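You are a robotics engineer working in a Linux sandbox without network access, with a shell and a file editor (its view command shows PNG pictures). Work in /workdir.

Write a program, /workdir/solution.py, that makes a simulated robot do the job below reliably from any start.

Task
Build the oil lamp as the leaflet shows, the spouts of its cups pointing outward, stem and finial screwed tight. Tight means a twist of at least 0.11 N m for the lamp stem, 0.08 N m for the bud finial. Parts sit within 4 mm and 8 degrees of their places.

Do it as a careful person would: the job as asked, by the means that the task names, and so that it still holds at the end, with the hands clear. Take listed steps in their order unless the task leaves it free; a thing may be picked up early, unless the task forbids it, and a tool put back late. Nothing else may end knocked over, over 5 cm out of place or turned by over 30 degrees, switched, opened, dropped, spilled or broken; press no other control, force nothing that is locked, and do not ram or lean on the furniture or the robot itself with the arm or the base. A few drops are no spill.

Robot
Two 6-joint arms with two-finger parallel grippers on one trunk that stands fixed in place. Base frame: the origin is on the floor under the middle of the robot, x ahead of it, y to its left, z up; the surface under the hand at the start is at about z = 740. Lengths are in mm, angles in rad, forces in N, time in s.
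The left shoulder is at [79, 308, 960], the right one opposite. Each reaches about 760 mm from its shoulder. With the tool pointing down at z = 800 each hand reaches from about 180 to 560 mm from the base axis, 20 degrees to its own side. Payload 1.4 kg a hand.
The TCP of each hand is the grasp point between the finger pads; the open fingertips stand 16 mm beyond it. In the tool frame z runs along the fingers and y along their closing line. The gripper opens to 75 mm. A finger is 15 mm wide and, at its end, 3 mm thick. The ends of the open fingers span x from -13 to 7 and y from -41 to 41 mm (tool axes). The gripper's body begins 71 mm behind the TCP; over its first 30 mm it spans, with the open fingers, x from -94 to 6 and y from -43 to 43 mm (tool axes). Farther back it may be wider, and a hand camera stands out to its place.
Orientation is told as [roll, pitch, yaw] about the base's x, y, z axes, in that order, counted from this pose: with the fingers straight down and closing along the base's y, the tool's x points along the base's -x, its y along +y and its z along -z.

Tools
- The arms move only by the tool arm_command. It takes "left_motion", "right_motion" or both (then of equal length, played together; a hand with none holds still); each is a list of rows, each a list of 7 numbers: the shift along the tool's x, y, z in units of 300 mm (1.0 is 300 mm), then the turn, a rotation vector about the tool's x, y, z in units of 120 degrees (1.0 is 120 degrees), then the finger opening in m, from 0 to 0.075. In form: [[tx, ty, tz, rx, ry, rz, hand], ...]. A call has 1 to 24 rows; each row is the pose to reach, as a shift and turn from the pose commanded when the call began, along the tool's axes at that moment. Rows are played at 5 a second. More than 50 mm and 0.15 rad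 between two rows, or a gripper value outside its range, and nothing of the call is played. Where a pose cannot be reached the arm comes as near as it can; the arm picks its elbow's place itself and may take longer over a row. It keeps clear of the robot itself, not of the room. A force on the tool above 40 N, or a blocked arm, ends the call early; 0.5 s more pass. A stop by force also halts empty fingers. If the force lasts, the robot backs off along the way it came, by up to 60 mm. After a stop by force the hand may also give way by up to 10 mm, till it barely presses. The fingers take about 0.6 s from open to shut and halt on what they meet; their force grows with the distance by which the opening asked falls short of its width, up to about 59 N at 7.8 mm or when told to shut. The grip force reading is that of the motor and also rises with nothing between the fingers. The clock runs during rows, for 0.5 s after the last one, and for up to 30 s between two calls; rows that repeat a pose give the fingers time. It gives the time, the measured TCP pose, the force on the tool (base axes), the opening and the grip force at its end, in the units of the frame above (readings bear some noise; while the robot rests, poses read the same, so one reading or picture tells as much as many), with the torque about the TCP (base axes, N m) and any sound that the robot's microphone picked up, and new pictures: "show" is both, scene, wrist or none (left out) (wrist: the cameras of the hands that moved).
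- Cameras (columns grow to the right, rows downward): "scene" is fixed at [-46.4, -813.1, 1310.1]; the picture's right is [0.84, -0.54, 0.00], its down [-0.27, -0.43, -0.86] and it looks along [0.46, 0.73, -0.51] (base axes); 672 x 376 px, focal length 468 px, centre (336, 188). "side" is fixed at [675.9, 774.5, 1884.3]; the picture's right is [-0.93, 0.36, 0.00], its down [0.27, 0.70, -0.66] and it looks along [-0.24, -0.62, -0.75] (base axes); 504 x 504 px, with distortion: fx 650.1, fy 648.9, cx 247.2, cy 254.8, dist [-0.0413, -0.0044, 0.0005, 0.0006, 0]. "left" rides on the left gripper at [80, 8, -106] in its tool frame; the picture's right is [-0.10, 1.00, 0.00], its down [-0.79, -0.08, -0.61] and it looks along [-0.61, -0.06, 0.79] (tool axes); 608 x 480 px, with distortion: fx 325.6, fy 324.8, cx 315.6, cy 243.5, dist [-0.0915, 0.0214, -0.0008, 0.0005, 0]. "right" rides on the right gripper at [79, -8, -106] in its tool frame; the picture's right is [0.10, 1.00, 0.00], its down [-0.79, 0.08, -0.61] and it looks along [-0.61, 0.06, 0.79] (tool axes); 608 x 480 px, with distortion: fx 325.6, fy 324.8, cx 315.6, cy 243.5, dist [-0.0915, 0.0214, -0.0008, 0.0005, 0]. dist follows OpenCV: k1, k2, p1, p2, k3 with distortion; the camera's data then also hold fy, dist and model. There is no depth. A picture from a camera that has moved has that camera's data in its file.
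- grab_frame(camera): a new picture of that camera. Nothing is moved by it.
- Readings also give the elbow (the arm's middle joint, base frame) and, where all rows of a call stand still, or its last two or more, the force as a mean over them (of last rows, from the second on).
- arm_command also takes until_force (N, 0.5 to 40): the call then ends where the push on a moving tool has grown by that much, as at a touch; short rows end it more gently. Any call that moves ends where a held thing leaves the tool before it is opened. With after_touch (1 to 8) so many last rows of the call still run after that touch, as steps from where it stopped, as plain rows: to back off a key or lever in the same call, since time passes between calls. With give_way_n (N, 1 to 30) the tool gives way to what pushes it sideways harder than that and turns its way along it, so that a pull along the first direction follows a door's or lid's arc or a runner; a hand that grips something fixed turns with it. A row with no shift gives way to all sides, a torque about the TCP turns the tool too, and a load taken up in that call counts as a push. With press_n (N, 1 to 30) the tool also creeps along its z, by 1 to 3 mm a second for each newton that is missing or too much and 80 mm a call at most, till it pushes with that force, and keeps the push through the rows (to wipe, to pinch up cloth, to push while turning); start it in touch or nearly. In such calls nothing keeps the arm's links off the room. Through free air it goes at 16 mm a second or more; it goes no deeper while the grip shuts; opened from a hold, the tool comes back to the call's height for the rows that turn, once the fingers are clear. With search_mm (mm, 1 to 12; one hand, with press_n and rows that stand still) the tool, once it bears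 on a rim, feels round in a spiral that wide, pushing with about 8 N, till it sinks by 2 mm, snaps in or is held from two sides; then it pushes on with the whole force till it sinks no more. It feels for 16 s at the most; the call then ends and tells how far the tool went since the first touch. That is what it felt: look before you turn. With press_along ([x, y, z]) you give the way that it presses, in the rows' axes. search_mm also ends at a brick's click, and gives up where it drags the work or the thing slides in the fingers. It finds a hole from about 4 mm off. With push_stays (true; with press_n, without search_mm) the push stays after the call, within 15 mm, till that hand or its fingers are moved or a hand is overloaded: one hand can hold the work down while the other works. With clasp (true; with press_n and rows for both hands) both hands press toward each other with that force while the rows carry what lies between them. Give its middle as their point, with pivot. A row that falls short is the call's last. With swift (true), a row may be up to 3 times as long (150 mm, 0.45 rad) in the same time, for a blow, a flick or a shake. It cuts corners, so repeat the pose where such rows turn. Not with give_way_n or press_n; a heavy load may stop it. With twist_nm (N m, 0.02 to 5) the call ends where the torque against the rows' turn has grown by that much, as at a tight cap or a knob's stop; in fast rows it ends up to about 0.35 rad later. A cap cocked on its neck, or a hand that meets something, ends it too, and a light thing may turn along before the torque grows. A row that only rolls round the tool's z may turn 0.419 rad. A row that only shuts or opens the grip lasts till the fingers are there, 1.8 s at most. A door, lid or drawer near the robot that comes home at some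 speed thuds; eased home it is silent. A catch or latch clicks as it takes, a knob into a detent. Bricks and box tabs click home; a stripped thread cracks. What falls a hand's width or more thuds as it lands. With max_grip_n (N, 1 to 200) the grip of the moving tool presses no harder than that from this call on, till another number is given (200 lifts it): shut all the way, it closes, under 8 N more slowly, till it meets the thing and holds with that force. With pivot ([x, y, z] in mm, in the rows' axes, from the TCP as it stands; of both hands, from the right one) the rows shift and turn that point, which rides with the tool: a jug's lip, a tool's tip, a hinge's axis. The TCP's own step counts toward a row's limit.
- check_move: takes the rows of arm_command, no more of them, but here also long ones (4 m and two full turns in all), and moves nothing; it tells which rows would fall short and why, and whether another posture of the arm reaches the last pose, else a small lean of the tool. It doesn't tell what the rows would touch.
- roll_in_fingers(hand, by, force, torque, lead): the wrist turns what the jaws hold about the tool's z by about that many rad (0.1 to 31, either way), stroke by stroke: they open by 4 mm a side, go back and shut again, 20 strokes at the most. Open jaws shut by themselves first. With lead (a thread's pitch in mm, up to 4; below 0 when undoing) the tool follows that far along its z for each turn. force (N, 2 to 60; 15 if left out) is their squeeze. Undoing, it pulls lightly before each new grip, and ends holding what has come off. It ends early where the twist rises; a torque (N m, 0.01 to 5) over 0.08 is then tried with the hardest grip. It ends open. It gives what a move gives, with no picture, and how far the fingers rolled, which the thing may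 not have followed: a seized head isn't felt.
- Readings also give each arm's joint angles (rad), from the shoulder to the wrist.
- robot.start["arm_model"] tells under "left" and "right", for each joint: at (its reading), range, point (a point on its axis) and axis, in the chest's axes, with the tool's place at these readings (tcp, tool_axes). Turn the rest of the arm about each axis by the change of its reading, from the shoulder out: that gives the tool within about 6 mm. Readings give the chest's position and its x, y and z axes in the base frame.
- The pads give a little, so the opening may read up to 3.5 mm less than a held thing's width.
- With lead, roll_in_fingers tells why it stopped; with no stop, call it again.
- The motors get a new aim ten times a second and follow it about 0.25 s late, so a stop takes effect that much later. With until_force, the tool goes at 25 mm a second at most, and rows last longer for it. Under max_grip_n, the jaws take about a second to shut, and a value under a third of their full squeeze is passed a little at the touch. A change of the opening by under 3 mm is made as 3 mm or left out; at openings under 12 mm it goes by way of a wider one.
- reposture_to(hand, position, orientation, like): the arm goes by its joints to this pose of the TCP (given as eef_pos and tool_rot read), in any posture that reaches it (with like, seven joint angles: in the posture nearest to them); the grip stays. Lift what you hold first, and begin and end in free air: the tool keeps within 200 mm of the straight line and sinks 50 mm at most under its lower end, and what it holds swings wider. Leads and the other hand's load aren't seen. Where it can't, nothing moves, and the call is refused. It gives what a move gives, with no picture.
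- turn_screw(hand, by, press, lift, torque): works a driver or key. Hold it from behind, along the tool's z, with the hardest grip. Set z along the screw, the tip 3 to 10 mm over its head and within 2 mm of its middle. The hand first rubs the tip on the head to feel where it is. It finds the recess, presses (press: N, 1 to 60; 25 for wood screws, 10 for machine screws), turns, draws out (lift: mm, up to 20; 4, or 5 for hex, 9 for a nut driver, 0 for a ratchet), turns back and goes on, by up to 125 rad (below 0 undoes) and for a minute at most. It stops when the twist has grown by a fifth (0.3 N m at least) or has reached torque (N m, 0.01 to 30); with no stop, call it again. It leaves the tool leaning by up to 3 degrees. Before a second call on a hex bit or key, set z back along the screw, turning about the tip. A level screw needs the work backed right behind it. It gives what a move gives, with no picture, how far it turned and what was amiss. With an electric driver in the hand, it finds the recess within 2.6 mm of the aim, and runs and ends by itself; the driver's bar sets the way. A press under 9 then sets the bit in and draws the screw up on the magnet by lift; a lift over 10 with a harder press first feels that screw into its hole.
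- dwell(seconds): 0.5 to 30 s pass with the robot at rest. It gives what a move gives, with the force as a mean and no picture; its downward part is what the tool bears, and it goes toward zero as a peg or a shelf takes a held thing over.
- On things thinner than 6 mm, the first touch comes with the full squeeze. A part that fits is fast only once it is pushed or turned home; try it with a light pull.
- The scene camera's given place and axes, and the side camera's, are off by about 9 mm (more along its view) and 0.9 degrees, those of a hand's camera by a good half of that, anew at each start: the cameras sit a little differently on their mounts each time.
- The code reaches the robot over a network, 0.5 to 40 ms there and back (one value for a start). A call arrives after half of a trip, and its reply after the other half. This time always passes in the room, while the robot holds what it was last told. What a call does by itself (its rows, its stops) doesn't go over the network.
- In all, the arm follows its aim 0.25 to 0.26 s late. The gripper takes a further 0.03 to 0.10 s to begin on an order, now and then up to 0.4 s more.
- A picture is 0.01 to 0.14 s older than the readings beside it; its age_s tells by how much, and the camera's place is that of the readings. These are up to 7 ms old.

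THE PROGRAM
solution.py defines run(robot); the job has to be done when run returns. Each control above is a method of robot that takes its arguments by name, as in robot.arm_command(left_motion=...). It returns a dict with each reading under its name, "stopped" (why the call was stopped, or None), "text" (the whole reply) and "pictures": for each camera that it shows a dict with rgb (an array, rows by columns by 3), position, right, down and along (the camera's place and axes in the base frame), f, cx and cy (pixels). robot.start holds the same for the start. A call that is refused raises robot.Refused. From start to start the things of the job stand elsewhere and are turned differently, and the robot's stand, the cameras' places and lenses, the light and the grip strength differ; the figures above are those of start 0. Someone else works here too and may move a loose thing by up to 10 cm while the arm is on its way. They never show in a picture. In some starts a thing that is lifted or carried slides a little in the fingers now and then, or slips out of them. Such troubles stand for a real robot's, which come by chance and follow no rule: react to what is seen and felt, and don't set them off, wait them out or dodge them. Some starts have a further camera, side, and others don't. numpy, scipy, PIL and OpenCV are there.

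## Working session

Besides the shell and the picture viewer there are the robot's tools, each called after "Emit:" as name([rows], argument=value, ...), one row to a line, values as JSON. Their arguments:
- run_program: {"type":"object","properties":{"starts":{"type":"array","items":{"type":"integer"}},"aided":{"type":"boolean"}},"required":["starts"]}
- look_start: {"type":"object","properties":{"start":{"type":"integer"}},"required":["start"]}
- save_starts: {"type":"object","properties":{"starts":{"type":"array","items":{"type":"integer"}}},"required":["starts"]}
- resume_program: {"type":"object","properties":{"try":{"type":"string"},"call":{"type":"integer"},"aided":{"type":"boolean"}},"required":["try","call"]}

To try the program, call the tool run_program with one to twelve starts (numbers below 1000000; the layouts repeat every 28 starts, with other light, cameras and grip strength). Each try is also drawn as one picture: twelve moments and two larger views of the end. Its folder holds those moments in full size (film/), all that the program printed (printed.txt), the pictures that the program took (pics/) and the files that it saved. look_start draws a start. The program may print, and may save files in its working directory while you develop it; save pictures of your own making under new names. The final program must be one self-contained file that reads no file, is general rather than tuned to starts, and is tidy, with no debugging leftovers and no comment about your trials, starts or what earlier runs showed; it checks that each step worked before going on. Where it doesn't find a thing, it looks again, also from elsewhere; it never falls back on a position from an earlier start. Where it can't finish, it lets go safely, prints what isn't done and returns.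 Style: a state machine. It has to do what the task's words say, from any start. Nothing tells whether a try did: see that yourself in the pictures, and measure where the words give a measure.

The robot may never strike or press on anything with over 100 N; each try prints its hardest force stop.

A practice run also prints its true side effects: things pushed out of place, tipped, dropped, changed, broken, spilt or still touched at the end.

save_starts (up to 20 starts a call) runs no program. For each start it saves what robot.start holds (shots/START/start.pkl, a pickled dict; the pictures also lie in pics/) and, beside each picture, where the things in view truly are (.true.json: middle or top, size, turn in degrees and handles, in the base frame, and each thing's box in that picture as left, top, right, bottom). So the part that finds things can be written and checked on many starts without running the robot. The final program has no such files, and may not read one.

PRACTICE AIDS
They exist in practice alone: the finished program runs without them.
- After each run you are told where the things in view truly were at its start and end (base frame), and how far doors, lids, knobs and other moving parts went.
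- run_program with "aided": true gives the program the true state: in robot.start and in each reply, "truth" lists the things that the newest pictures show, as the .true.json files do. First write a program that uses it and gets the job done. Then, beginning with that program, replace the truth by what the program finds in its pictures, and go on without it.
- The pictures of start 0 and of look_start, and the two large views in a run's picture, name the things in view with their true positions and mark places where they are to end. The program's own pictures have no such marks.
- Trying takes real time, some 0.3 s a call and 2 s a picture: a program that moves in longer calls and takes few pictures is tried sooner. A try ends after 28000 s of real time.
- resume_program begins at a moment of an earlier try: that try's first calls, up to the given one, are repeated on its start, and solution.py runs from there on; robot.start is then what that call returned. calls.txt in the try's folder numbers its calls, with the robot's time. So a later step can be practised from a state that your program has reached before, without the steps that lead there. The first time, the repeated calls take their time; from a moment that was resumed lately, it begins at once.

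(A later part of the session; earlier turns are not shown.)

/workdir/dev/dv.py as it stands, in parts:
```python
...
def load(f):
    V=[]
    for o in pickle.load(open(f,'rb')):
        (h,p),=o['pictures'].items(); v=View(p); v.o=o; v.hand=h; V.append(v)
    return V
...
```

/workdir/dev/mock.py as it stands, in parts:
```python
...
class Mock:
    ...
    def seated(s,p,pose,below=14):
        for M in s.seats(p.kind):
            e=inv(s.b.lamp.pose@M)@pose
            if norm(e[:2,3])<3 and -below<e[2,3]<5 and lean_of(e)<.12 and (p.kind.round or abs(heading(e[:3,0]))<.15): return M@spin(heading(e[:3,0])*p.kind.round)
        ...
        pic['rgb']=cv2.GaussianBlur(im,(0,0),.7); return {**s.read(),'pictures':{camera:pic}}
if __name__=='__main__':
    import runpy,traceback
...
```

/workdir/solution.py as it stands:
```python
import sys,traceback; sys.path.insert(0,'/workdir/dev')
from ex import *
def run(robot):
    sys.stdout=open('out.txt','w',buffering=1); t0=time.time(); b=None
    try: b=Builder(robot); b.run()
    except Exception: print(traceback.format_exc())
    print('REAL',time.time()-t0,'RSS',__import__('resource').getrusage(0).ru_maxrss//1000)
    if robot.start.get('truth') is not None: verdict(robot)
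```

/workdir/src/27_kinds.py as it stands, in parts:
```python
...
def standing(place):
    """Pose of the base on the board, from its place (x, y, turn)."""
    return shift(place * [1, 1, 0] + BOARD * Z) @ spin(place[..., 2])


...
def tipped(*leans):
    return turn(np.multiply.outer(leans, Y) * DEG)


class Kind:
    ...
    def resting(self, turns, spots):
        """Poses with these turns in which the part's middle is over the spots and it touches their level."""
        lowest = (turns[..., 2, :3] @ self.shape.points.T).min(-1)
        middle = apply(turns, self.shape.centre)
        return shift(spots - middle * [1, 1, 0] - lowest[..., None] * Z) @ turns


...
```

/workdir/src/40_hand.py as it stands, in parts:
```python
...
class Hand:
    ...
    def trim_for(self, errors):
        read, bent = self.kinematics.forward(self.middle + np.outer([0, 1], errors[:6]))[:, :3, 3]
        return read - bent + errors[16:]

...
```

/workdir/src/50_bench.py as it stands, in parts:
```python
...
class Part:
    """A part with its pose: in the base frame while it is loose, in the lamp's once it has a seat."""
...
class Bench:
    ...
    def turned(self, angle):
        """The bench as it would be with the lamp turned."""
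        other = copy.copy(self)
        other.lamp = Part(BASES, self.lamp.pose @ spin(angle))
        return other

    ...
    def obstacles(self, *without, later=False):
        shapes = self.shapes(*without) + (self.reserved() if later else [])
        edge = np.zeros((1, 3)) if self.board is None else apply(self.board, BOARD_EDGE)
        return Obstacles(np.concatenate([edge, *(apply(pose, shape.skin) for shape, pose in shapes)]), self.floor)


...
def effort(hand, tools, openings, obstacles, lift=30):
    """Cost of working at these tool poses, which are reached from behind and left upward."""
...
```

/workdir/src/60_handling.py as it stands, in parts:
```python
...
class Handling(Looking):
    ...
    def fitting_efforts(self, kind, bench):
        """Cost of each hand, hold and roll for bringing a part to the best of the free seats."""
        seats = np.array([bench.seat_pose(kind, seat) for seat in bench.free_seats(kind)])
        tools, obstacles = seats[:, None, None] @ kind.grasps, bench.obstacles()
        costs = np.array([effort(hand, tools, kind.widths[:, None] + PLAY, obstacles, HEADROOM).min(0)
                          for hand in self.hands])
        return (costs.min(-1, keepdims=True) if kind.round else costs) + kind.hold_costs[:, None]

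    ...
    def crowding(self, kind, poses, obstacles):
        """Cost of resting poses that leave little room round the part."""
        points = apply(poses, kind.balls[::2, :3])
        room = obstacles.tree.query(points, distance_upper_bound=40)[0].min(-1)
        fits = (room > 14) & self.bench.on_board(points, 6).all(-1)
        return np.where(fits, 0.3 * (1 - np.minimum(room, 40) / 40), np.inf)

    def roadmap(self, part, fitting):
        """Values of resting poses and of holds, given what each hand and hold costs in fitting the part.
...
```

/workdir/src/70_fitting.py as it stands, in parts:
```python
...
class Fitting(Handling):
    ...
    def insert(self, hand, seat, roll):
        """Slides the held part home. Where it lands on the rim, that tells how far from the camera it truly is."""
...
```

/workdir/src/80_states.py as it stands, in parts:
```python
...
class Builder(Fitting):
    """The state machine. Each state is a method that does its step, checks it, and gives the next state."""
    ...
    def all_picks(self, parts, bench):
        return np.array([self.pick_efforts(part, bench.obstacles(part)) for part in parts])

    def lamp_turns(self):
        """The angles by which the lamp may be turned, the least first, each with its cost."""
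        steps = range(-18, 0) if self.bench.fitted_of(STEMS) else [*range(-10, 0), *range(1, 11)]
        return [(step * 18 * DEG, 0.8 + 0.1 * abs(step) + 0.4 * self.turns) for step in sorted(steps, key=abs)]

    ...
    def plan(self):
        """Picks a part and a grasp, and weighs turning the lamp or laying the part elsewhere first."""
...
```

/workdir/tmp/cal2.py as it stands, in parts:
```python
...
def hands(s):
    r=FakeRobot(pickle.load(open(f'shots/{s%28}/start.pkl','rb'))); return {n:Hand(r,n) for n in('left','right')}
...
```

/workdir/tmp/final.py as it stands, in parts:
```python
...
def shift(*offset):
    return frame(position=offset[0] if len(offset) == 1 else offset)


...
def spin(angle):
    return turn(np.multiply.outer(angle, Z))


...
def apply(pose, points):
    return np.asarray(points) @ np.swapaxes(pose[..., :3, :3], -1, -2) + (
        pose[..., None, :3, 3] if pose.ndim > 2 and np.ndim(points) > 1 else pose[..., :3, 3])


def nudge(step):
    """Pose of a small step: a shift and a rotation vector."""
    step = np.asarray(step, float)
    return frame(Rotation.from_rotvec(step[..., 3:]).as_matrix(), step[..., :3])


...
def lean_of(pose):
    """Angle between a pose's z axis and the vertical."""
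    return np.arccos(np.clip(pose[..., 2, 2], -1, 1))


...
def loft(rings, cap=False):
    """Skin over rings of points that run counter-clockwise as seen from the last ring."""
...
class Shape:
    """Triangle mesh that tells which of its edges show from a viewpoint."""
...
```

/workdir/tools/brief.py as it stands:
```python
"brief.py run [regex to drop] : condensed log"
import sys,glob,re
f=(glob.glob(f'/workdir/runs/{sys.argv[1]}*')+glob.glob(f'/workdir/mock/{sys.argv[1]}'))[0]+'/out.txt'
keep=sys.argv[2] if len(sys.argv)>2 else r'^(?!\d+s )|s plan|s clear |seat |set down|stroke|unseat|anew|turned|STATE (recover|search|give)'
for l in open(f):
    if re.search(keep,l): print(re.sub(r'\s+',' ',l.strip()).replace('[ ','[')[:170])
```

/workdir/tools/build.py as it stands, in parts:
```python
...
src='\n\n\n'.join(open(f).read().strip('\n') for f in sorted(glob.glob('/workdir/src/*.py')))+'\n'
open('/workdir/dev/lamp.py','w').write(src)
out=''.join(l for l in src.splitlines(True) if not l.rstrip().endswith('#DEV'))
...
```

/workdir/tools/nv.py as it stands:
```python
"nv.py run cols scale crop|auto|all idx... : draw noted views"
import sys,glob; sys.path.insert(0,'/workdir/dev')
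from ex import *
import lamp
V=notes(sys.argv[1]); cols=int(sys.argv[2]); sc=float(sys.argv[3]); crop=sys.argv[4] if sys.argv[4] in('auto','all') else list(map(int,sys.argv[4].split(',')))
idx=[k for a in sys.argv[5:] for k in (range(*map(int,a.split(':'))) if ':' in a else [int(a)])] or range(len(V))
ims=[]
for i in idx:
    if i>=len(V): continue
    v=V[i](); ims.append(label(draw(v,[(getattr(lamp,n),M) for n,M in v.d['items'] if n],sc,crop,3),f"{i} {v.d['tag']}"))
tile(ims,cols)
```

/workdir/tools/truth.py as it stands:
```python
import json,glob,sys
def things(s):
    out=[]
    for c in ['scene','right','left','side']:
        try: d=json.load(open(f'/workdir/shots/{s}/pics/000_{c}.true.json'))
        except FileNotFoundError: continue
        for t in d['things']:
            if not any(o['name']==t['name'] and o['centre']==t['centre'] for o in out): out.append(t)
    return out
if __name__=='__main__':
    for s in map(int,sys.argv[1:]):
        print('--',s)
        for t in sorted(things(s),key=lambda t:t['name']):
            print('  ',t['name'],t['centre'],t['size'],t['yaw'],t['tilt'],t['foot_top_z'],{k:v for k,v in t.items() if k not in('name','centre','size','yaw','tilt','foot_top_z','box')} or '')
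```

```bash
cd /workdir; for s in 282 285 287 290 293 296 299 305; do echo "== $s"; python tools/brief.py 056_start$s '^(?!\d+s )' | cut -c1-200; done; n=$(grep -n "mount: \|pick: " runs/056_start299/out.txt | head -1 | cut -d: -f1); grep -v " tap \| moving " runs/056_start299/out.txt | tail -130 | cut -c1-170
```

```text
== 282
mount: the arm has slipped out of the fingers
the arm has fallen
mount: the arm does not go into its seat
The lamp is built.
REAL 1384.4933001995087 RSS 292
== 285
pick: the cup is not where it was
The lamp is built.
REAL 1180.6378519535065 RSS 282
== 287
The lamp is built.
REAL 1183.5076718330383 RSS 292
== 290
pick: the stem is not where it was
mount: the lamp is not where it was
mount: the lamp is not where it was
The lamp is built.
REAL 1340.1210148334503 RSS 281
== 293
mount: stopped in row 5 (left hand): the held thing left the tool; the commanded pose is now the measured one
the arm has fallen
pick: the cup is not where it was
The lamp is built.
REAL 1100.006318807602 RSS 279
== 296
The lamp is built.
REAL 1102.6300687789917 RSS 278
== 299
plan: no hand can take the arm as it lies
plan: no hand can take the arm as it lies
plan: no hand can take the arm as it lies
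plan: no hand can take the arm as it lies
plan: no hand can take the arm as it lies
plan: no hand can take the arm as it lies
plan: no hand can take the arm as it lies
Not done: 1 x arm not fitted; 1 x collar not fitted; 1 x stem not fitted; 5 x cup not fitted; 1 x dish not fitted; 1 x finial not fitted
REAL 459.3972418308258 RSS 264
== 305
pick: stopped in row 6 (left hand): the held thing left the tool; the commanded pose is now the measured one
the arm has fallen
The lamp is built.
REAL 1024.3332073688507 RSS 301
55s sight#115 0.50 0.41 [0.72 1.63 1.16][ 1.46 2.08 -0.25] [-0.2, 2.9, 7.1]
55s lamp#116 0.46 943 [1.9 1.5 1.17][-0.25 -0.22 0.82]
55s fitted#117 arm 2 0.51 292 [0.12 0.29 1.77][0.32 2.03 0.08]
55s STATE choose
55s STATE plan
56s plan arm [ 704.89 -158.59  780.1 ] left True 0.00 inf 0.08 2.50 0
plan: no hand can take the arm as it lies
56s STATE recover
57s lamp#118 0.54 1077 [ 0.25 0.49 -0.33][ 0.18 0.29 -1.03]
59s lamp#119 0.55 1045 [ 0.33 0.86 -0.07][ 0.4 -0.22 0.28]
59s fitted#120 arm 1 0.11 137 [-0.  0.21 -0.08][-0.28 0.07 0.68]
59s fitted#121 arm 0 0.60 121 [ 0.17 -0.03 -0.05][0.03 1.39 0.16]
59s fitted#122 arm 4 0.57 200 [ 0.14 0.17 -0.11][ 0.4  1.33 -0.01]
59s fitted#123 arm 3 0.53 200 [ 0.22 0.11 -0.15][0.19 1.05 0.07]
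60s fitted#124 arm 2 0.55 215 [0.13 0.77 0.49][ 0.19 0.47 -0.59]
60s STATE choose
60s STATE search
60s rack#125 0.01 [ 1.41 1.63 12.92][ 3.12 29.56 2.5 ]
60s rack#126 0.00 [4.19 1.21 9.28][ 3.61 24.51 -0.37]
60s rack#127 0.00 [-0.96 5.81 6.96][-1.51 19.72 -3.93]
61s rack#128 0.00 [ 2.13 4.5 12.6 ][ 0.97 28.83 0.86]
61s rack#129 0.52 [-4.02 3.54 0.1 ][ 0.95 -0.6 -0.19]
61s explored#130 right 799.96 264.31 0 [0, 0, 0, 0, 0, 0]
61s STATE choose
61s STATE plan
61s plan arm [ 703.89 -154.41  779.25] left True 0.00 inf 0.14 2.50 0
plan: no hand can take the arm as it lies
61s STATE recover
63s lamp#131 0.55 1099 [-0.29 -1.08 0.57][-0.53 0.26 -0.28]
65s lamp#132 0.58 1028 [ 1.18 -0.06 -0.58][ 0.14 -0.35 0.18]
65s fitted#133 arm 1 0.10 146 [ 0.05 0.37 -0.07][-0.58 -0.16 -2.05]
65s fitted#134 arm 0 0.61 163 [ 0.15 -0.01 -0.1 ][-0.37 1.28 0.19]
65s fitted#135 arm 4 0.54 157 [ 0.21 -0.08 -0.09][0.46 1.36 0.27]
65s fitted#136 arm 3 0.53 221 [ 0.36 0.19 -0.14][0.34 1.21 0.13]
65s fitted#137 arm 2 0.60 134 [0.01 0.35 0.22][-0.92 0.66 0.13]
65s STATE choose
65s STATE search
65s rack#138 0.01 [ 1.05 1.31 13.02][ 4.62 29.31 2.88]
66s rack#139 0.00 [ 1.33 -0.16 12.74][ 7.23 29.34 3.5 ]
66s rack#140 0.00 [-4.01 -3.65 9.89][-0.74 24.55 -2.81]
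66s rack#141 0.00 [ 1.68 4.8 12.74][ 1.59 29.73 1.01]
66s rack#142 0.55 [-4.45 3.29 0.29][ 0.89 -0.56 -0.15]
66s explored#143 right 798.03 264.16 0 [0, 0, 0, 0, 0, 0]
66s STATE choose
66s STATE plan
67s plan arm [ 703.43 -154.26  779.42] left True 0.00 inf 0.13 2.50 0
plan: no hand can take the arm as it lies
67s STATE recover
68s lamp#144 0.56 1087 [-0.81 0.8  0.74][-0.13 0.42 -0.17]
70s lamp#145 0.59 1009 [ 0.7 -0.52 -0.82][ 0.22 -0.45 0.19]
70s fitted#146 arm 1 0.11 131 [-0.35 0.41 0.06][-0.2 -0.15 1.17]
70s fitted#147 arm 0 0.61 167 [ 0.17 0.01 -0.07][-0.38 1.28 0.2 ]
70s fitted#148 arm 4 0.54 150 [ 0.17 -0.03 -0.05][0.4 1.28 0.22]
70s fitted#149 arm 3 0.53 220 [ 0.3  0.23 -0.15][ 0.37 0.97 -0.04]
70s fitted#150 arm 2 0.62 128 [0.06 0.31 0.2 ][-0.76 0.63 0.13]
70s STATE choose
70s STATE search
71s rack#151 0.01 [ 0.92 1.73 12.58][ 3.83 28.4  3. ]
71s rack#152 0.01 [ 1.06 0.27 12.47][ 7.19 29.18 2.66]
71s rack#153 0.00 [3.37 2.55 1.84][ 0.09 0.49 -3.15]
71s rack#154 0.00 [ 1.53 2.96 12.14][-0.15 27.42 4.43]
71s rack#155 0.54 [-4.87 3.79 -0.1 ][ 0.96 -0.8 -0.21]
71s explored#156 right 798.25 263.39 0 [0, 0, 0, 0, 0, 0]
71s STATE choose
71s STATE plan
72s plan arm [ 703.47 -153.64  779.21] left True 0.00 inf 0.16 2.50 0
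plan: no hand can take the arm as it lies
72s STATE recover
73s lamp#157 0.56 1094 [-0.36 0.35 1.04][-0.24 0.38 -0.18]
75s lamp#158 0.59 1002 [ 0.28 -0.51 -0.99][ 0.26 -0.38 0.17]
75s fitted#159 arm 1 0.10 144 [-0.1 -0.11 0.06][-0.17 -0.1  0.03]
75s fitted#160 arm 0 0.62 164 [ 0.21 0.06 -0.07][-0.29 1.32 0.16]
75s fitted#161 arm 4 0.53 150 [ 0.18 -0.03 -0. ][0.3 1.  0.17]
75s fitted#162 arm 3 0.54 221 [ 0.28 0.2 -0.1 ][ 0.41 0.97 -0.03]
75s fitted#163 arm 2 0.62 126 [0.12 0.28 0.2 ][-0.71 0.5  0.11]
75s STATE choose
75s STATE search
76s rack#164 0.01 [ 0.92 1.71 12.46][ 3.27 28.39 3.02]
76s rack#165 0.01 [ 1.09 0.23 12.23][ 6.1 28.78 2.33]
76s rack#166 0.00 [3.33 2.7 1.91][-0.  0.54 -1.95]
76s rack#167 0.00 [ 1.89 2.26 11.62][-0.29 26.94 2.88]
76s rack#168 0.53 [-4.89 3.38 -0. ][ 0.78 -0.63 -0.1 ]
77s explored#169 right 797.77 262.97 0 [0, 0, 0, 0, 0, 0]
77s STATE choose
77s STATE plan
77s plan arm [ 703.2  -153.86  779.2 ] left True 0.00 inf 0.13 2.50 0
plan: no hand can take the arm as it lies
77s STATE recover
79s lamp#170 0.54 1096 [-0.76 0.36 0.72][-0.21 0.41 -0.18]
81s lamp#171 0.58 1007 [ 0.89 -0.33 -1. ][ 0.22 -0.41 0.18]
81s fitted#172 arm 1 0.09 139 [ 0.01 0.52 -0.1 ][-0.18 0.09 1.42]
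81s fitted#173 arm 0 0.60 165 [ 0.15 0.06 -0.09][-0.28 1.3  0.18]
81s fitted#174 arm 4 0.53 153 [ 0.21 -0.04 -0.01][0.31 1.12 0.26]
81s fitted#175 arm 3 0.54 220 [ 0.33 0.18 -0.1 ][0.49 1.03 0.02]
81s fitted#176 arm 2 0.59 132 [0.11 0.24 0.19][-0.75 0.4  0.16]
81s STATE choose
81s STATE search
81s rack#177 0.01 [ 0.45 1.82 12.43][ 3.63 28.29 2.84]
82s rack#178 0.01 [ 0.64 0.13 12.21][ 8.44 28.86 3.06]
82s rack#179 0.00 [2.96 2.91 1.79][ 0.07 0.5 -3.37]
82s rack#180 0.00 [ 1.25 -0.64 11.69][ 3.52 27.87 3.99]
82s rack#181 0.54 [-5.33 3.5 -0.08][ 0.78 -0.52 0.07]
82s explored#182 right 798.12 303.56 1 [0, 0, 0, 0, 0, 0]
82s STATE choose
82s STATE plan
83s plan arm [ 703.05 -153.37  779.06] left True 0.00 inf 0.13 2.50 0
plan: no hand can take the arm as it lies
83s STATE recover
84s lamp#183 0.55 1095 [-0.58 0.26 1.1 ][-0.22 0.41 -0.19]
86s lamp#184 0.59 1007 [ 0.63 -0.26 -0.78][ 0.24 -0.43 0.24]
86s fitted#185 arm 1 0.10 134 [-0.05 0.48 -0.08][-0.22 0.08 1.68]
86s fitted#186 arm 0 0.62 167 [ 0.2  0.1 -0.06][-0.36 1.24 0.14]
86s fitted#187 arm 4 0.54 153 [ 0.21 -0.01 -0. ][0.38 1.04 0.24]
86s fitted#188 arm 3 0.54 220 [ 0.31 0.17 -0.1 ][ 0.49 0.95 -0.01]
86s fitted#189 arm 2 0.61 127 [-0.01 0.26 0.21][-0.72 0.95 0.08]
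86s STATE choose
86s STATE search
87s rack#190 0.01 [ 1.11 1.34 12.55][ 3.52 28.66 3.05]
87s rack#191 0.00 [ 1.32 -0.27 12.42][ 8.06 28.82 3.78]
87s rack#192 0.00 [3.78 2.86 1.99][ 0.05 0.41 -2.78]
87s rack#193 0.00 [ 1.91 5.49 12.26][-0.92 28.09 -0.14]
87s rack#194 0.54 [-4.23 3.4 -0.22][ 0.98 -0.66 -0.32]
87s explored#195 right 797.86 263.79 0 [0, 0, 0, 0, 0, 0]
87s STATE choose
87s STATE plan
88s plan arm [ 703.57 -154.41  778.98] left True 0.00 inf 0.16 2.50 0
plan: no hand can take the arm as it lies
88s STATE give_up
Not done: 1 x arm not fitted; 1 x collar not fitted; 1 x stem not fitted; 5 x cup not fitted; 1 x dish not fitted; 1 x finial not fitted
REAL 459.3972418308258 RSS 264
```

```bash
cd /workdir && for s in 056_start299 055_start271; do echo == $s; python tools/brief.py $s 's plan|s clear |seat |set down|stroke|turned|s site|s board|s errors' | awk '/ board /{b=$0; next} {print} END{print b}' | head -26; done; python tools/nv.py 056_start299 2 1 0,0,608,400 130 118 119 143
```

```text
== 056_start299
7s errors right [-0.0, 0.39, 0.62, -0.51, 0.58, 2.68] [3.05 5.3 -5.9 ][-0.52 0.04 0.4 ] [-0.02 0.01 0.15 0.03] [0. 0. 1.26] [442.87 -373.1 25.88]
16s errors left [0.5, 0.24, 0.16, 3.98, 3.25, -3.49] [-0.65 -0.98 -5.99][-0.34 -0.16 -0.36] [-0. 0.02 0.18 -0. ] [-0.37 0.01 0.82] [443.76 -372.85 26.19]
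28s site [443.76 -372.85 749. ] [443.76 -372.85 749. ] 1.40 1.40
30s clear cup [488.68 -476.1 763.7 ] 0.10 inf 2.10
31s set down cup right [515.21 -167.21 749. ] 0.00 0.16 40
33s clear stem [557.66 -500.86 753.99] 0.39 inf 3.78
39s set down stem right [164.82 -517.48 762.58] 92.70 3.98 50
40s plan arm [583.74 -277.69 781.79] right True 0.00 0.29 0.01 0.18 0
41s seat arm right 0 0.39 0.00 10.71
42s plan arm [614.02 -247.7 780.44] right True 0.00 0.88 0.01 0.18 0
42s seat arm right 4 1.33 0.00 20.20
45s plan arm [644.33 -217.72 779.95] right False 0.00 2.21 0.02 0.18 0
46s set down arm right [302.81 -524.94 765.3 ] 10.00 0.42 9
48s plan arm [339.47 -503.89 768. ] right True 0.00 0.19 0.00 0.18 0
48s seat arm right 3 2.70 0.00 5.46
51s plan arm [674.3 -188.87 780.64] left True 18.00 3.69 0.29 0.24 0
51s stroke arm right 3.20 4.49 1.00
52s turned 24.00 [-1.2 -2. -0. ] 14.41 [1.07 -5.27 1.08]
53s plan arm [674.3 -188.87 780.64] right True 0.00 2.79 0.29 2.50 0
54s seat arm right 2 0.42 0.00 47.42
56s plan arm [704.89 -158.59 780.1 ] left True 0.00 inf 0.08 2.50 0
61s plan arm [703.89 -154.41 779.25] left True 0.00 inf 0.14 2.50 0
67s plan arm [703.43 -154.26 779.42] left True 0.00 inf 0.13 2.50 0
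72s plan arm [703.47 -153.64 779.21] left True 0.00 inf 0.16 2.50 0
77s plan arm [703.2 -153.86 779.2 ] left True 0.00 inf 0.13 2.50 0
83s plan arm [703.05 -153.37 779.06] left True 0.00 inf 0.13 2.50 0
== 055_start271
5s errors right [0.0, 0.53, 0.54, -0.74, 0.2, 1.73] [0.35 -6.21 -7.23][-0.03 -0.25 -0.04] [-0.02 0.03 0.14 0.03] [0. 0. 0.36] [440.87 -371.57 27.14]
14s errors left [0.11, -0.0, 0.34, 4.36, 2.29, -4.8] [-1.62 -0.34 -7.85][-0.58 -0.32 -0.33] [-0.03 0.05 0.19 0.02] [-0.3 0.06 0.59] [441.18 -371.85 26.83]
41s site [441.18 -371.85 749. ] [441.18 -371.85 749. ] 1.40 1.40
42s clear cup [487.22 -476.3 765.68] 0.11 inf 2.11
43s set down cup right [382.15 -576.47 749. ] 0.00 0.11 42
45s clear stem [555.99 -501.29 754.83] 0.39 inf 3.75
48s set down stem right [157.52 -514.22 762.58] 92.70 4.15 49
49s plan arm [580.84 -276.32 780.57] right True 0.00 0.30 0.00 0.18 0
50s seat arm right 4 0.06 0.00 9.28
51s plan arm [610.66 -246.75 780.59] right True 0.00 0.86 0.01 0.18 0
51s seat arm right 0 0.93 0.00 20.02
53s plan arm [640.69 -217.44 780.22] right False 0.00 2.26 0.02 0.18 0
54s set down arm right [467.8 -168.62 765.3 ] 10.00 0.26 11
54s plan arm [518.01 -167.25 766.63] right True 0.00 0.19 0.01 0.18 0
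55s seat arm right 3 0.58 0.00 5.00
58s plan arm [669.83 -187.34 779.88] right False 0.00 3.29 0.03 0.24 0
61s set down arm right [508.82 -127.33 765.3 ] 10.00 1.18 12
62s plan arm [530.64 -159.33 767.71] right True 0.00 0.25 0.00 0.24 0
62s seat arm right 1 0.65 0.00 4.93
65s plan arm [700.51 -157.81 779.13] right False 0.00 5.05 0.11 2.50 0
66s set down arm right [508.82 -127.33 765.3 ] 10.00 2.62 14
68s plan arm [529.84 -160.14 767.48] right True -72.00 1.64 0.00 2.50 0
68s stroke arm right 3.24 3.21 1.00
69s turned -78.00 [-0.26 1.9 -0. ] -66.46 [-7.18 2.01 1.17]
69s plan arm [529.84 -160.14 767.48] right True 0.00 0.52 0.00 0.52 0
70s seat arm right 2 0.84 0.00 0.05
```

View /workdir/tmp/a.png

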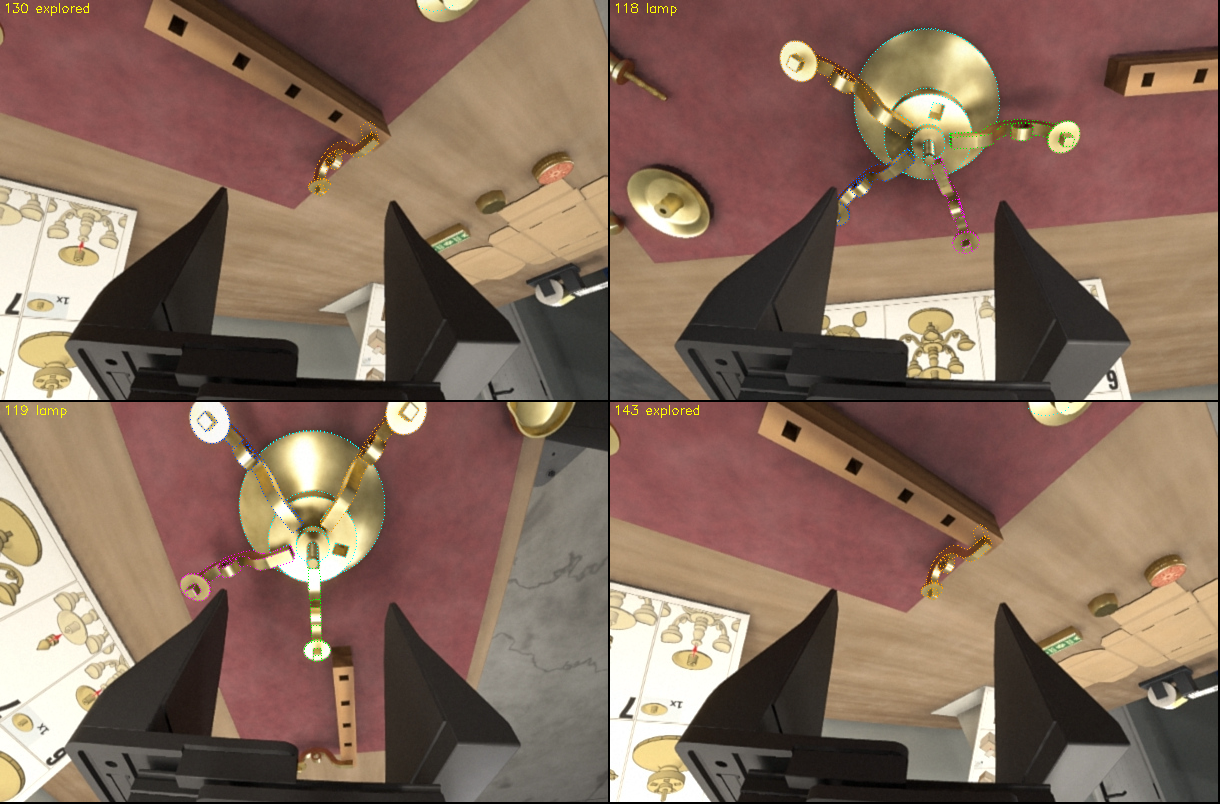

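```bash
cd /workdir && grep " board " runs/056_start299/out.txt | tail -1; grep "s part#\|set down\|s anew\|s examine" runs/056_start299/out.txt | cut -c1-130 | head -30; sed -n 1,60p dev/mock.py | cut -c1-230
```

```text
28s board [ 438.07 -365.15 749. ][ 0.   0.  -45.81] [ 613.51 -557.84 740. ][ 9.17 22.81 -43.16]
18s part#17 collar 0.68 [569.99 -67.06 755.15] 0.52 -179.87 1223.00
20s part#26 cup 0.65 [ 488.68 -476.1   763.7 ] 1.09 -136.31 2724.20
21s part#28 stem 0.52 [ 557.66 -500.86  753.99] 104.08 163.40 1090.52
21s part#30 dish 0.64 [ 286.82 -621.84  765.66] 0.46 178.83 4760.55
22s part#32 finial 0.49 [ 231.72 -695.59  762.77] 67.40 70.10 758.11
23s part#34 cup 0.74 [ 222.59 -408.47  764.99] 0.67 -139.33 1704.11
24s part#36 cup 0.72 [ 276.72 -308.79  763.41] 1.32 -53.67 1703.01
26s part#38 cup 0.67 [  95.52 -531.52  767.53] 1.22 -154.97 1703.01
28s part#40 cup 0.48 [ 163.23 -663.58  755.97] 64.47 148.20 977.39
30s examine#42 cup 0.59 [-0.87 -1.99 -0.53][-0.21 -0.98 1.53]
31s set down cup right [ 515.21 -167.21  749.  ] 0.00 0.16 40
32s examine#46 cup 0.57 [ 0.34 -2.8  0. ][-0.03 -0.07 0.38]
34s examine#47 stem 0.50 [-1.71 0.14 -2.72][-0.49 -0.07 -0.15]
37s anew#50 cup 0.27 [ 527.02 -489.42  768.11] 73.80
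39s set down stem right [ 164.82 -517.48  762.58] 92.70 3.98 50
40s examine#54 stem 0.57 [-0.53 10.7  0.53][2.47 0.85 0.19]
40s examine#55 arm 0.54 [-4.19 -0.5  0.12][-0.5  0.33 -0.23]
42s examine#66 arm 0.58 [-5.76 1.5  0.57][-0.52 -0.09 -0.2 ]
45s examine#82 arm 0.53 [-3.39 -0.13 0.08][-0.15 -0.52 -0.86]
46s set down arm right [ 302.81 -524.94  765.3 ] 10.00 0.42 9
48s examine#87 arm 0.47 [ 1.75 -0.15 -1.45][ 0.04 2.37 -0.35]
48s examine#89 arm 0.56 [-0.48 -1.38 -1.02][-0.72 -0.84 -0.03]
53s examine#106 arm 0.54 [-6.44 1.65 1.01][0.52 1.33 2.27]
"kinematic stand-in for the robot: shakes out code and planning errors"
from ex import *
import truth,copy
time.sleep=lambda s:None
KEY={'lamp arm':ARMS,'oil cup':CUPS,'locking collar':COLLARS,'top dish':DISHES,'lamp stem':STEMS,'bud finial':FINIALS}
BASEAT={5:(525,-100),18:(425,0)}
class Refused(Exception): pass
class Mock:
    Refused=Refused
    def __init__(s,start,drops=()):
        s.rng=rng=np.random.default_rng(start); L=start%28; s.start=st=pickle.load(open(f'/workdir/shots/{L}/start.pkl','rb')); st.pop('truth',None)
        T=truth.things(L); s.calls=s.pics=s.rows=0; s.drops=list(drops); s.carries=0; s.bumps={}
        s.H={n:Hand(s,n) for n in('left','right')}
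        for h in s.H.values():
            h.errors=rng.normal(size=19)*np.r_[np.array([.3,.4,.4,2.5,1.5,2.5])*DEG,3,3,4,[.3*DEG]*3,[0]*4,1,1,1]; h.trim=h.trim_for(h.errors); h.q=h.joints; h.cmd=h.kinematics.forward(h.joints); h.open=75.; h.obj=None; h.turned=0
        arms=[t for t in T if t['name']=='lamp arm']; yaw=arms[0]['yaw']*DEG; c=np.mean([t['centre'] for t in arms],0)
        b=[t for t in T if t['name']=='oil lamp base']; p=np.array(b[0]['centre'][:2] if b else apply(shift(c)@spin(yaw),[-29,-250,0])[:2],float)
        s.board=shift(*p,BOARD)@spin(yaw)@shift(-10,0,0); s.b=b=Bench(); b.board=s.board; b.lamp=Part(BASES,standing(np.r_[p,yaw-np.pi/2]))
        b.loose=[Part(ARMS,s.board@M) for M in RACK_SEATS]
        for t in T:
            k=KEY.get(t['name'])
            if k and k is not ARMS:
                R=spin(t['yaw']*DEG)@k.rests[int(t['tilt']>45 and len(k.rests)>1)]; b.loose.append(Part(k,R)); s.rest(b.loose[-1],R,np.array(t['centre'],float))
        for k in LEAFLET_ORDER:
            while sum(p.kind is k for p in b.loose)<k.count:
                c=apply(s.board,[rng.uniform(-120,120),rng.uniform(-340,-100),0])
                if all(norm(p.middle-c)>75 for p in b.loose): b.loose.append(Part(k,np.eye(4))); s.rest(b.loose[-1],k.rests[-1] if k in(STEMS,FINIALS) else k.rests[0],c)
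        a=rng.uniform(-20,20)*DEG; far=max(200,max((apply(inv(s.board@spin(a)),p.middle)[0]+38 for p in b.loose if abs(apply(inv(s.board@spin(a)),p.middle)[1])<250)))
        e=np.linspace([0,-215,0],[0,215,0],12); b.leaflet=(Shape([loft([np.r_[e[::-1],e+2*X]+z*Z for z in np.linspace(0,310,10)])],brass=False),s.board@spin(a)@shift(far,0,-9)@turn(27*DEG*Y))
        s.rays={}; s.start={**st,'pictures':{**st['pictures']}}
    def rest(s,p,R,c):
        p.pose=p.kind.resting(frame(R[:3,:3]),c*[1,1,0]); P=apply(p.pose,p.kind.shape.skin); p.pose=shift(0,0,(s.b.floor(P)-P[:,2]).max())@p.pose
    def read(s,stopped=None):
        o={'stopped':stopped,'text':'','time':s.rows*.2}
        for n,h in s.H.items():
            M=h.kinematics.forward(h.q)
            o.update({n+'_eef_pos':M[:3,3].tolist(),n+'_tool_rot':Rotation.from_matrix((M@DOWN)[:3,:3]).as_euler('xyz').tolist(),n+'_opening':h.open,n+'_contact_force':[0,0,0],n+'_moment':[0,0,getattr(s,'tq',0)],n+'_gripper_force'
        return o
    def seats(s,k):
        if k is ARMS: return [spin(a)@shift(SLOT_RADIUS,0,HUB_TOP) for a in SLOTS]
        if k is CUPS: return [spin(a)@shift(SLOT_RADIUS+PEG_AT,0,HUB_TOP+PAN_TOP) for a in SLOTS]
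        return [shift(0,0,{COLLARS:86.8,STEMS:102.8,DISHES:160,FINIALS:184}[k])]
    def seated(s,p,pose,below=14):
        for M in s.seats(p.kind):
            e=inv(s.b.lamp.pose@M)@pose
            if norm(e[:2,3])<3 and -below<e[2,3]<5 and lean_of(e)<.12 and (p.kind.round or abs(heading(e[:3,0]))<.15): return M@spin(heading(e[:3,0])*p.kind.round)
    def screwed(s,h,p,was):
        d=step_of(p.pose@inv(was))[5]; t=s.__dict__.setdefault('turns',{}); t[p.kind]=t.get(p.kind,0)-d
        s.tq=0
        if t[p.kind]>4: s.b.lamp.pose=s.b.lamp.pose@spin(4-t[p.kind]); t[p.kind]=4
        s.tq=.55*(t[p.kind]>3.99)
    def release(s,h):
        p,h.obj=h.obj,None; s.tq=0
        if p is s.b.lamp: return
        M=s.seated(p,p.pose)
        if M is not None: p.pose=M; s.b.fitted.append(p); return
        k=p.kind; up=inv(p.pose)[:3,2]; R=min(np.r_[k.rests],key=lambda r:abs(lean_of(r)-lean_of(p.pose))+(k is ARMS)*s.rng.random()*.01+(k is ARMS)*norm(inv(r)[:3,2]-up))
        if p.middle[2]>815 and k in(STEMS,FINIALS): R=k.rests[1]
        want=inv(R)[:3,2]
        if k is not ARMS: want=apply(spin(heading(up)-heading(want)),want)
```

```bash
cd /workdir && cat > tmp/s299.py <<'E'
import sys; sys.path.insert(0,'/workdir/dev')
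from ex import *
class R:
    start=pickle.load(open('/workdir/shots/19/start.pkl','rb')); Refused=KeyError
def make():
    b=Builder(R); B=b.bench
    for h,e in zip(b.hands,([0.5,0.24,0.16,3.98,3.25,-3.49,-.65,-.98,-6],[0,.39,.62,-.51,.58,2.68,3,5.3,-5.9])):
        h.errors[:6]=np.array(e[:6])*DEG; h.errors[6:9]=e[6:]; h.errors[14]=.16*DEG; h.trim=h.trim_for(h.errors); h.calibrated=True
    B.board=shift(438.07,-365.15,749)@spin(-45.8*DEG); B.lamp=Part(BASES,standing(np.array([444,-378,41*DEG]))); B.site=np.array([443.8,-372.9,749])
    e=np.linspace([0,-215,0],[0,215,0],12); B.leaflet=(Shape([loft([np.r_[e[::-1],e+2*X]+z*Z for z in np.linspace(0,360,10)])],brass=False),nudge([613.5,-557.8,740,9.17*DEG,22.81*DEG,-43.16*DEG]))
    for s in (0,2,3,4): b.seated(Part(ARMS,None),s)
    def put(k,x,y,yaw,r=0):
        p=Part(k,k.resting(spin(yaw*DEG)@k.rests[r],np.array([x,y,749.])),.6); B.loose.append(p); return p
    put(COLLARS,570,-67,0); put(CUPS,516,-166,-165); put(STEMS,212,-506,85,1); put(DISHES,287,-621,0); put(FINIALS,232,-695,70,1)
    put(CUPS,222,-408,-139); put(CUPS,277,-309,-53); put(CUPS,95,-531,-154); put(CUPS,163,-663,148,1)
    arm=Part(ARMS,B.board@RACK_SEATS[4]@shift(-4,3.5,0),.55); B.loose.append(arm)
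    return b,B,arm
if __name__=='__main__':
    b,B,arm=make()
    picks=b.all_picks([arm],B)[0,:,:,0]; print(picks.round(1))
    fit_=b.fitting_efforts(ARMS,B)[...,0]; print(fit_.round(1))
    best=np.min([b.fitting_efforts(ARMS,B.turned(a))[...,0]+c for a,c in b.lamp_turns()],0); print(best.round(1))
    poses,left,onward=b.roadmap(arm,np.minimum(best,fit_)); print(poses.shape,onward.round(1)); print(poses[:,0,0,:2,3].round()); print(np.isfinite(left).sum((1,2)))
    try: b.plan()
    except Interrupted as e: print(e)
E
python tmp/s299.py
```

```text
[[inf inf inf inf inf inf inf inf inf inf inf inf inf inf inf inf inf inf inf inf inf inf inf inf inf inf inf inf inf inf inf inf inf inf inf inf inf]
 [inf inf inf inf inf inf inf inf inf inf inf inf inf inf inf inf inf inf inf inf inf inf inf inf inf inf inf inf inf inf inf inf inf inf inf 0.1 inf]]
[[inf inf inf inf inf inf inf inf inf inf inf inf inf inf inf inf inf inf inf inf inf inf inf inf inf inf inf inf inf inf inf inf inf inf inf inf inf]
 [inf inf inf inf inf inf inf inf inf inf 2.5 inf inf inf 2.5 inf inf inf 2.5 inf inf inf inf inf inf inf inf inf inf inf inf inf inf inf inf inf inf]]
[[inf inf inf inf inf inf inf inf inf inf inf inf inf inf inf inf inf inf inf inf inf inf inf inf inf inf inf inf inf inf inf inf inf inf inf inf inf]
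 [1.4 1.1 1.3 1.6 1.9 2.3 2.8 3.7 4.9 3.7 3.4 3.6 3.5 3.7 3.4 3.6 3.5 3.7 3.4 3.8 3.7 inf inf inf inf inf inf inf inf inf inf inf inf inf inf inf inf]]
(12, 3, 12, 4, 4) [[inf inf inf inf inf inf inf inf inf inf inf inf inf inf inf inf inf inf inf inf inf inf inf inf inf inf inf inf inf inf inf inf inf inf inf inf inf]
 [3.2 3.1 3.1 3.1 3.1 3.1 3.1 3.1 inf 5.1 6.  4.  6.  5.2 6.  4.1 6.1 5.2 5.2 5.1 6.2 6.  4.9 inf 6.8 6.  5.5 inf 6.7 6.5 inf inf 6.7 inf inf inf inf]]
[[ 349. -472.]
 [ 342. -464.]
 [ 411. -522.]
 [ 376. -500.]
 [ 418. -529.]
 [ 648. -320.]
 [ 655. -313.]
 [ 669. -299.]
 [ 705. -264.]
 [ 719. -250.]
 [ 755. -216.]
 [ 769. -216.]]
[27 27 26 28 26  2  5  7  8  8  7  3]
2s plan arm [ 703.8  -154.31  778.74] left True 0.00 inf 0.12 2.50 0
no hand can take the arm as it lies
```

```bash
cd /workdir && cat > tmp/t1.py <<'E'
from s299 import *
b,B,arm=make(); h=b.hands[1]; obs=B.obstacles(arm,later=True); k=ARMS
g=np.mgrid[-140:141:20,-340:341:20,:1].reshape(3,-1).T; spots=apply(B.board,g)
for name,rest in (('rest',k.rests[2]),('held',tipped(2)[0])):
  for hold_ in (33,35):
    poses=k.resting(spin(ROLLS)@rest,spots[:,None])
    cr=b.crowding(k,poses,obs); c=np.full(cr.shape,np.inf); ok=np.isfinite(cr)
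    c[ok]=effort(h,poses[ok]@k.holds[hold_],22+PLAY,obs)+cr[ok]
    print(name,hold_,lean_of(rest@k.holds[hold_]@DOWN)/DEG)
    m=c.min(1).reshape(15,-1); f=np.isfinite(cr).any(1).reshape(15,-1); m2=c[:,::2].min(1).reshape(15,-1)
    for r,ff,r2 in list(zip(m,f,m2))[::-1]: print(''.join((str(min(int(v),9)) if np.isfinite(v) else '.' if o else ' ') for v,o in zip(r,ff))[::-1],'|',''.join((str(min(int(v),9)) if np.isfinite(v) else '.' if o else ' ') for v,o in zip(r2,ff))[::-1])
E
cd tmp && python t1.py
```

```text
rest 33 59.80864808823774
 .................................  |  ................................. 
..............................      | ..............................     
.............................       | .............................      
................   ..........       | ................   ..........      
...............      ........       | ...............      ........      
 .............       .........    3 |  .............       .........    3
          ....       .............1 |           ....       .............1
           ...       ............11 |            ...       ............11
          ....       ..........  11 |           ....       ..........  11
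 ..............     .........    11 |  ..............     .........    11
1...11.  .......   .......23.   .1. | 1...11.  .......   ..........   .1.
1...11   11............221.    ..1  | 1....1   .1............22..    ..1 
.   11   111.............   . ..21  | .   11   111.............   . ...3 
.   .....................    .....  | .   .....................    ..... 
     .............            ...   |      .............            ...  
rest 35 64.78451986017629
 .................................  |  ................................. 
..............................      | ..............................     
.............................       | .............................      
................   ..........       | ................   ..........      
...............      ........       | ...............      ........      
 .............       .........    . |  .............       .........    .
          ....       .............. |           ....       ..............
           ...       .............. |            ...       ..............
          ....       ..........  .. |           ....       ..........  ..
 ..............     .........    .. |  ..............     .........    ..
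.......  .......   ..........   ... | .......  .......   ..........   ...
......   ..................    ...  | ......   ..................    ... 
.   ..   ................   . ....  | .   ..   ................   . .... 
.   .....................    .....  | .   .....................    ..... 
     .............            ...   |      .............            ...  
held 33 49.27528507234921
 ...........................000000  |  ...........................000000 
.....0.00.............10000000      | .....0................10010000     
...00.01...............100000     . | ....0..................100000     .
...000001.......   .....00000       | ...01.001.......   .....00000      
 .100.011......      ...10000       |  .10..01.......      ...10000      
 ....01.......       ....00000    0 |  ....01.......       ....00002    0
          ....       ....0000000000 |           ....       ....0000000010
           ...       ....0000001000 |            ...       .....0000..000
          ....       ....0000..  00 |           ....       ....0000..  00
 ..655.........     ....4000..   00 |  ..............     ....4000..   00
.011.0.  ........  .....1000.   .0. | ...1.0.  ........  .....10.0.   .0.
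0..000   ..............101.    .00  | 0..000   ..............10..    .00 
.   00   000...........3.   . .100  | .   00   003.............   . ..00 
     00..00000.........1     ....   |      00................1     ....  
     01...........            ..    |      01...........            ..   
held 35 54.274049190550016
 ..........................3000000  |  ..........................3000000 
....10101.............00100000      | ....101...............0...0000     
..1000012...............00000     . | ...100..2...............00000     .
..100001........   .....00000       | ..100101........   .....00000      
 100010........      ...00000       |  100110........      ...00110      
 ...1013......       ...21.000    0 |  ...101.......       ...21.02.    0
          ....       ....1000000010 |           ....       ....10000000.0
           ...       ....1000011000 |            ...       ......000..000
          ....       ....0001..  00 |           ....       ....0011..  00
 .97969........     ....2101..   00 |  ..............     ....2111..   00
.011.0.  ........  .....1.12.   .0. | .....0.  ........  .....1..2.   .0.
0..000   .5............1.1.    .00  | 0..000   ..............1...    .00 
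.   00   0002..........4.   . .100  | .   00   001.............   . ..00 
     00................2     ....   |      00................2     ....  
     001..........            ..    |      001..........            ..   
```

```bash
cd /workdir && grep -n -A8 "set down stem" runs/056_start299/out.txt | cut -c1-150; grep -n reposture runs/056_start299/calls.txt runs/055_start271/calls.txt; grep -h " down " runs/05[056]_*/out.txt | grep -v "set down" | awk '{print $NF}' | tr -d ']' | sort -n | tail -12 | tr '\n' ' '; python tools/nv.py 056_start299 3 0.66 0,0,608,400 47 51 52 53 54
```

```text
119:39s set down stem right [ 164.82 -517.48  762.58] 92.70 3.98 50
120-39s     moving [-0.1 -0.76 1.26][ 0.09 -0.09 -0.12]
121-39s held#53 0.58 0.58 149 [-0.18 0.03 0.2 ][-0.03 -0.16 -0.02]
122-39s down [-2.95 2.03 -0.16][ 0.59 -0.69 0.76] [-8.2, 4.0, 21.3]
123-39s     moving [0.13 0.23 1.02][-0.01 -0.03 -0.04]
124-40s examine#54 stem 0.57 [-0.53 10.7  0.53][2.47 0.85 0.19]
125-40s STATE choose
126-40s STATE clear
127-40s STATE choose
runs/056_start299/calls.txt:1:1 0.8 s reposture_to
runs/056_start299/calls.txt:3:3 5.9 s reposture_to
runs/056_start299/calls.txt:120:120 193.0 s reposture_to
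runs/055_start271/calls.txt:1:1 0.8 s reposture_to
runs/055_start271/calls.txt:3:3 3.4 s reposture_to
runs/055_start271/calls.txt:110:110 192.1 s reposture_to
runs/055_start271/calls.txt:515:515 744.4 s reposture_to
runs/055_start271/calls.txt:931:931 1397.7 s reposture_to
runs/055_start271/calls.txt:942:942 1418.7 s reposture_to
6.9 7.5 8.6 9.6 9.7 11.1 11.6 14.9 15.2 19.5 20.2 21.3 
```

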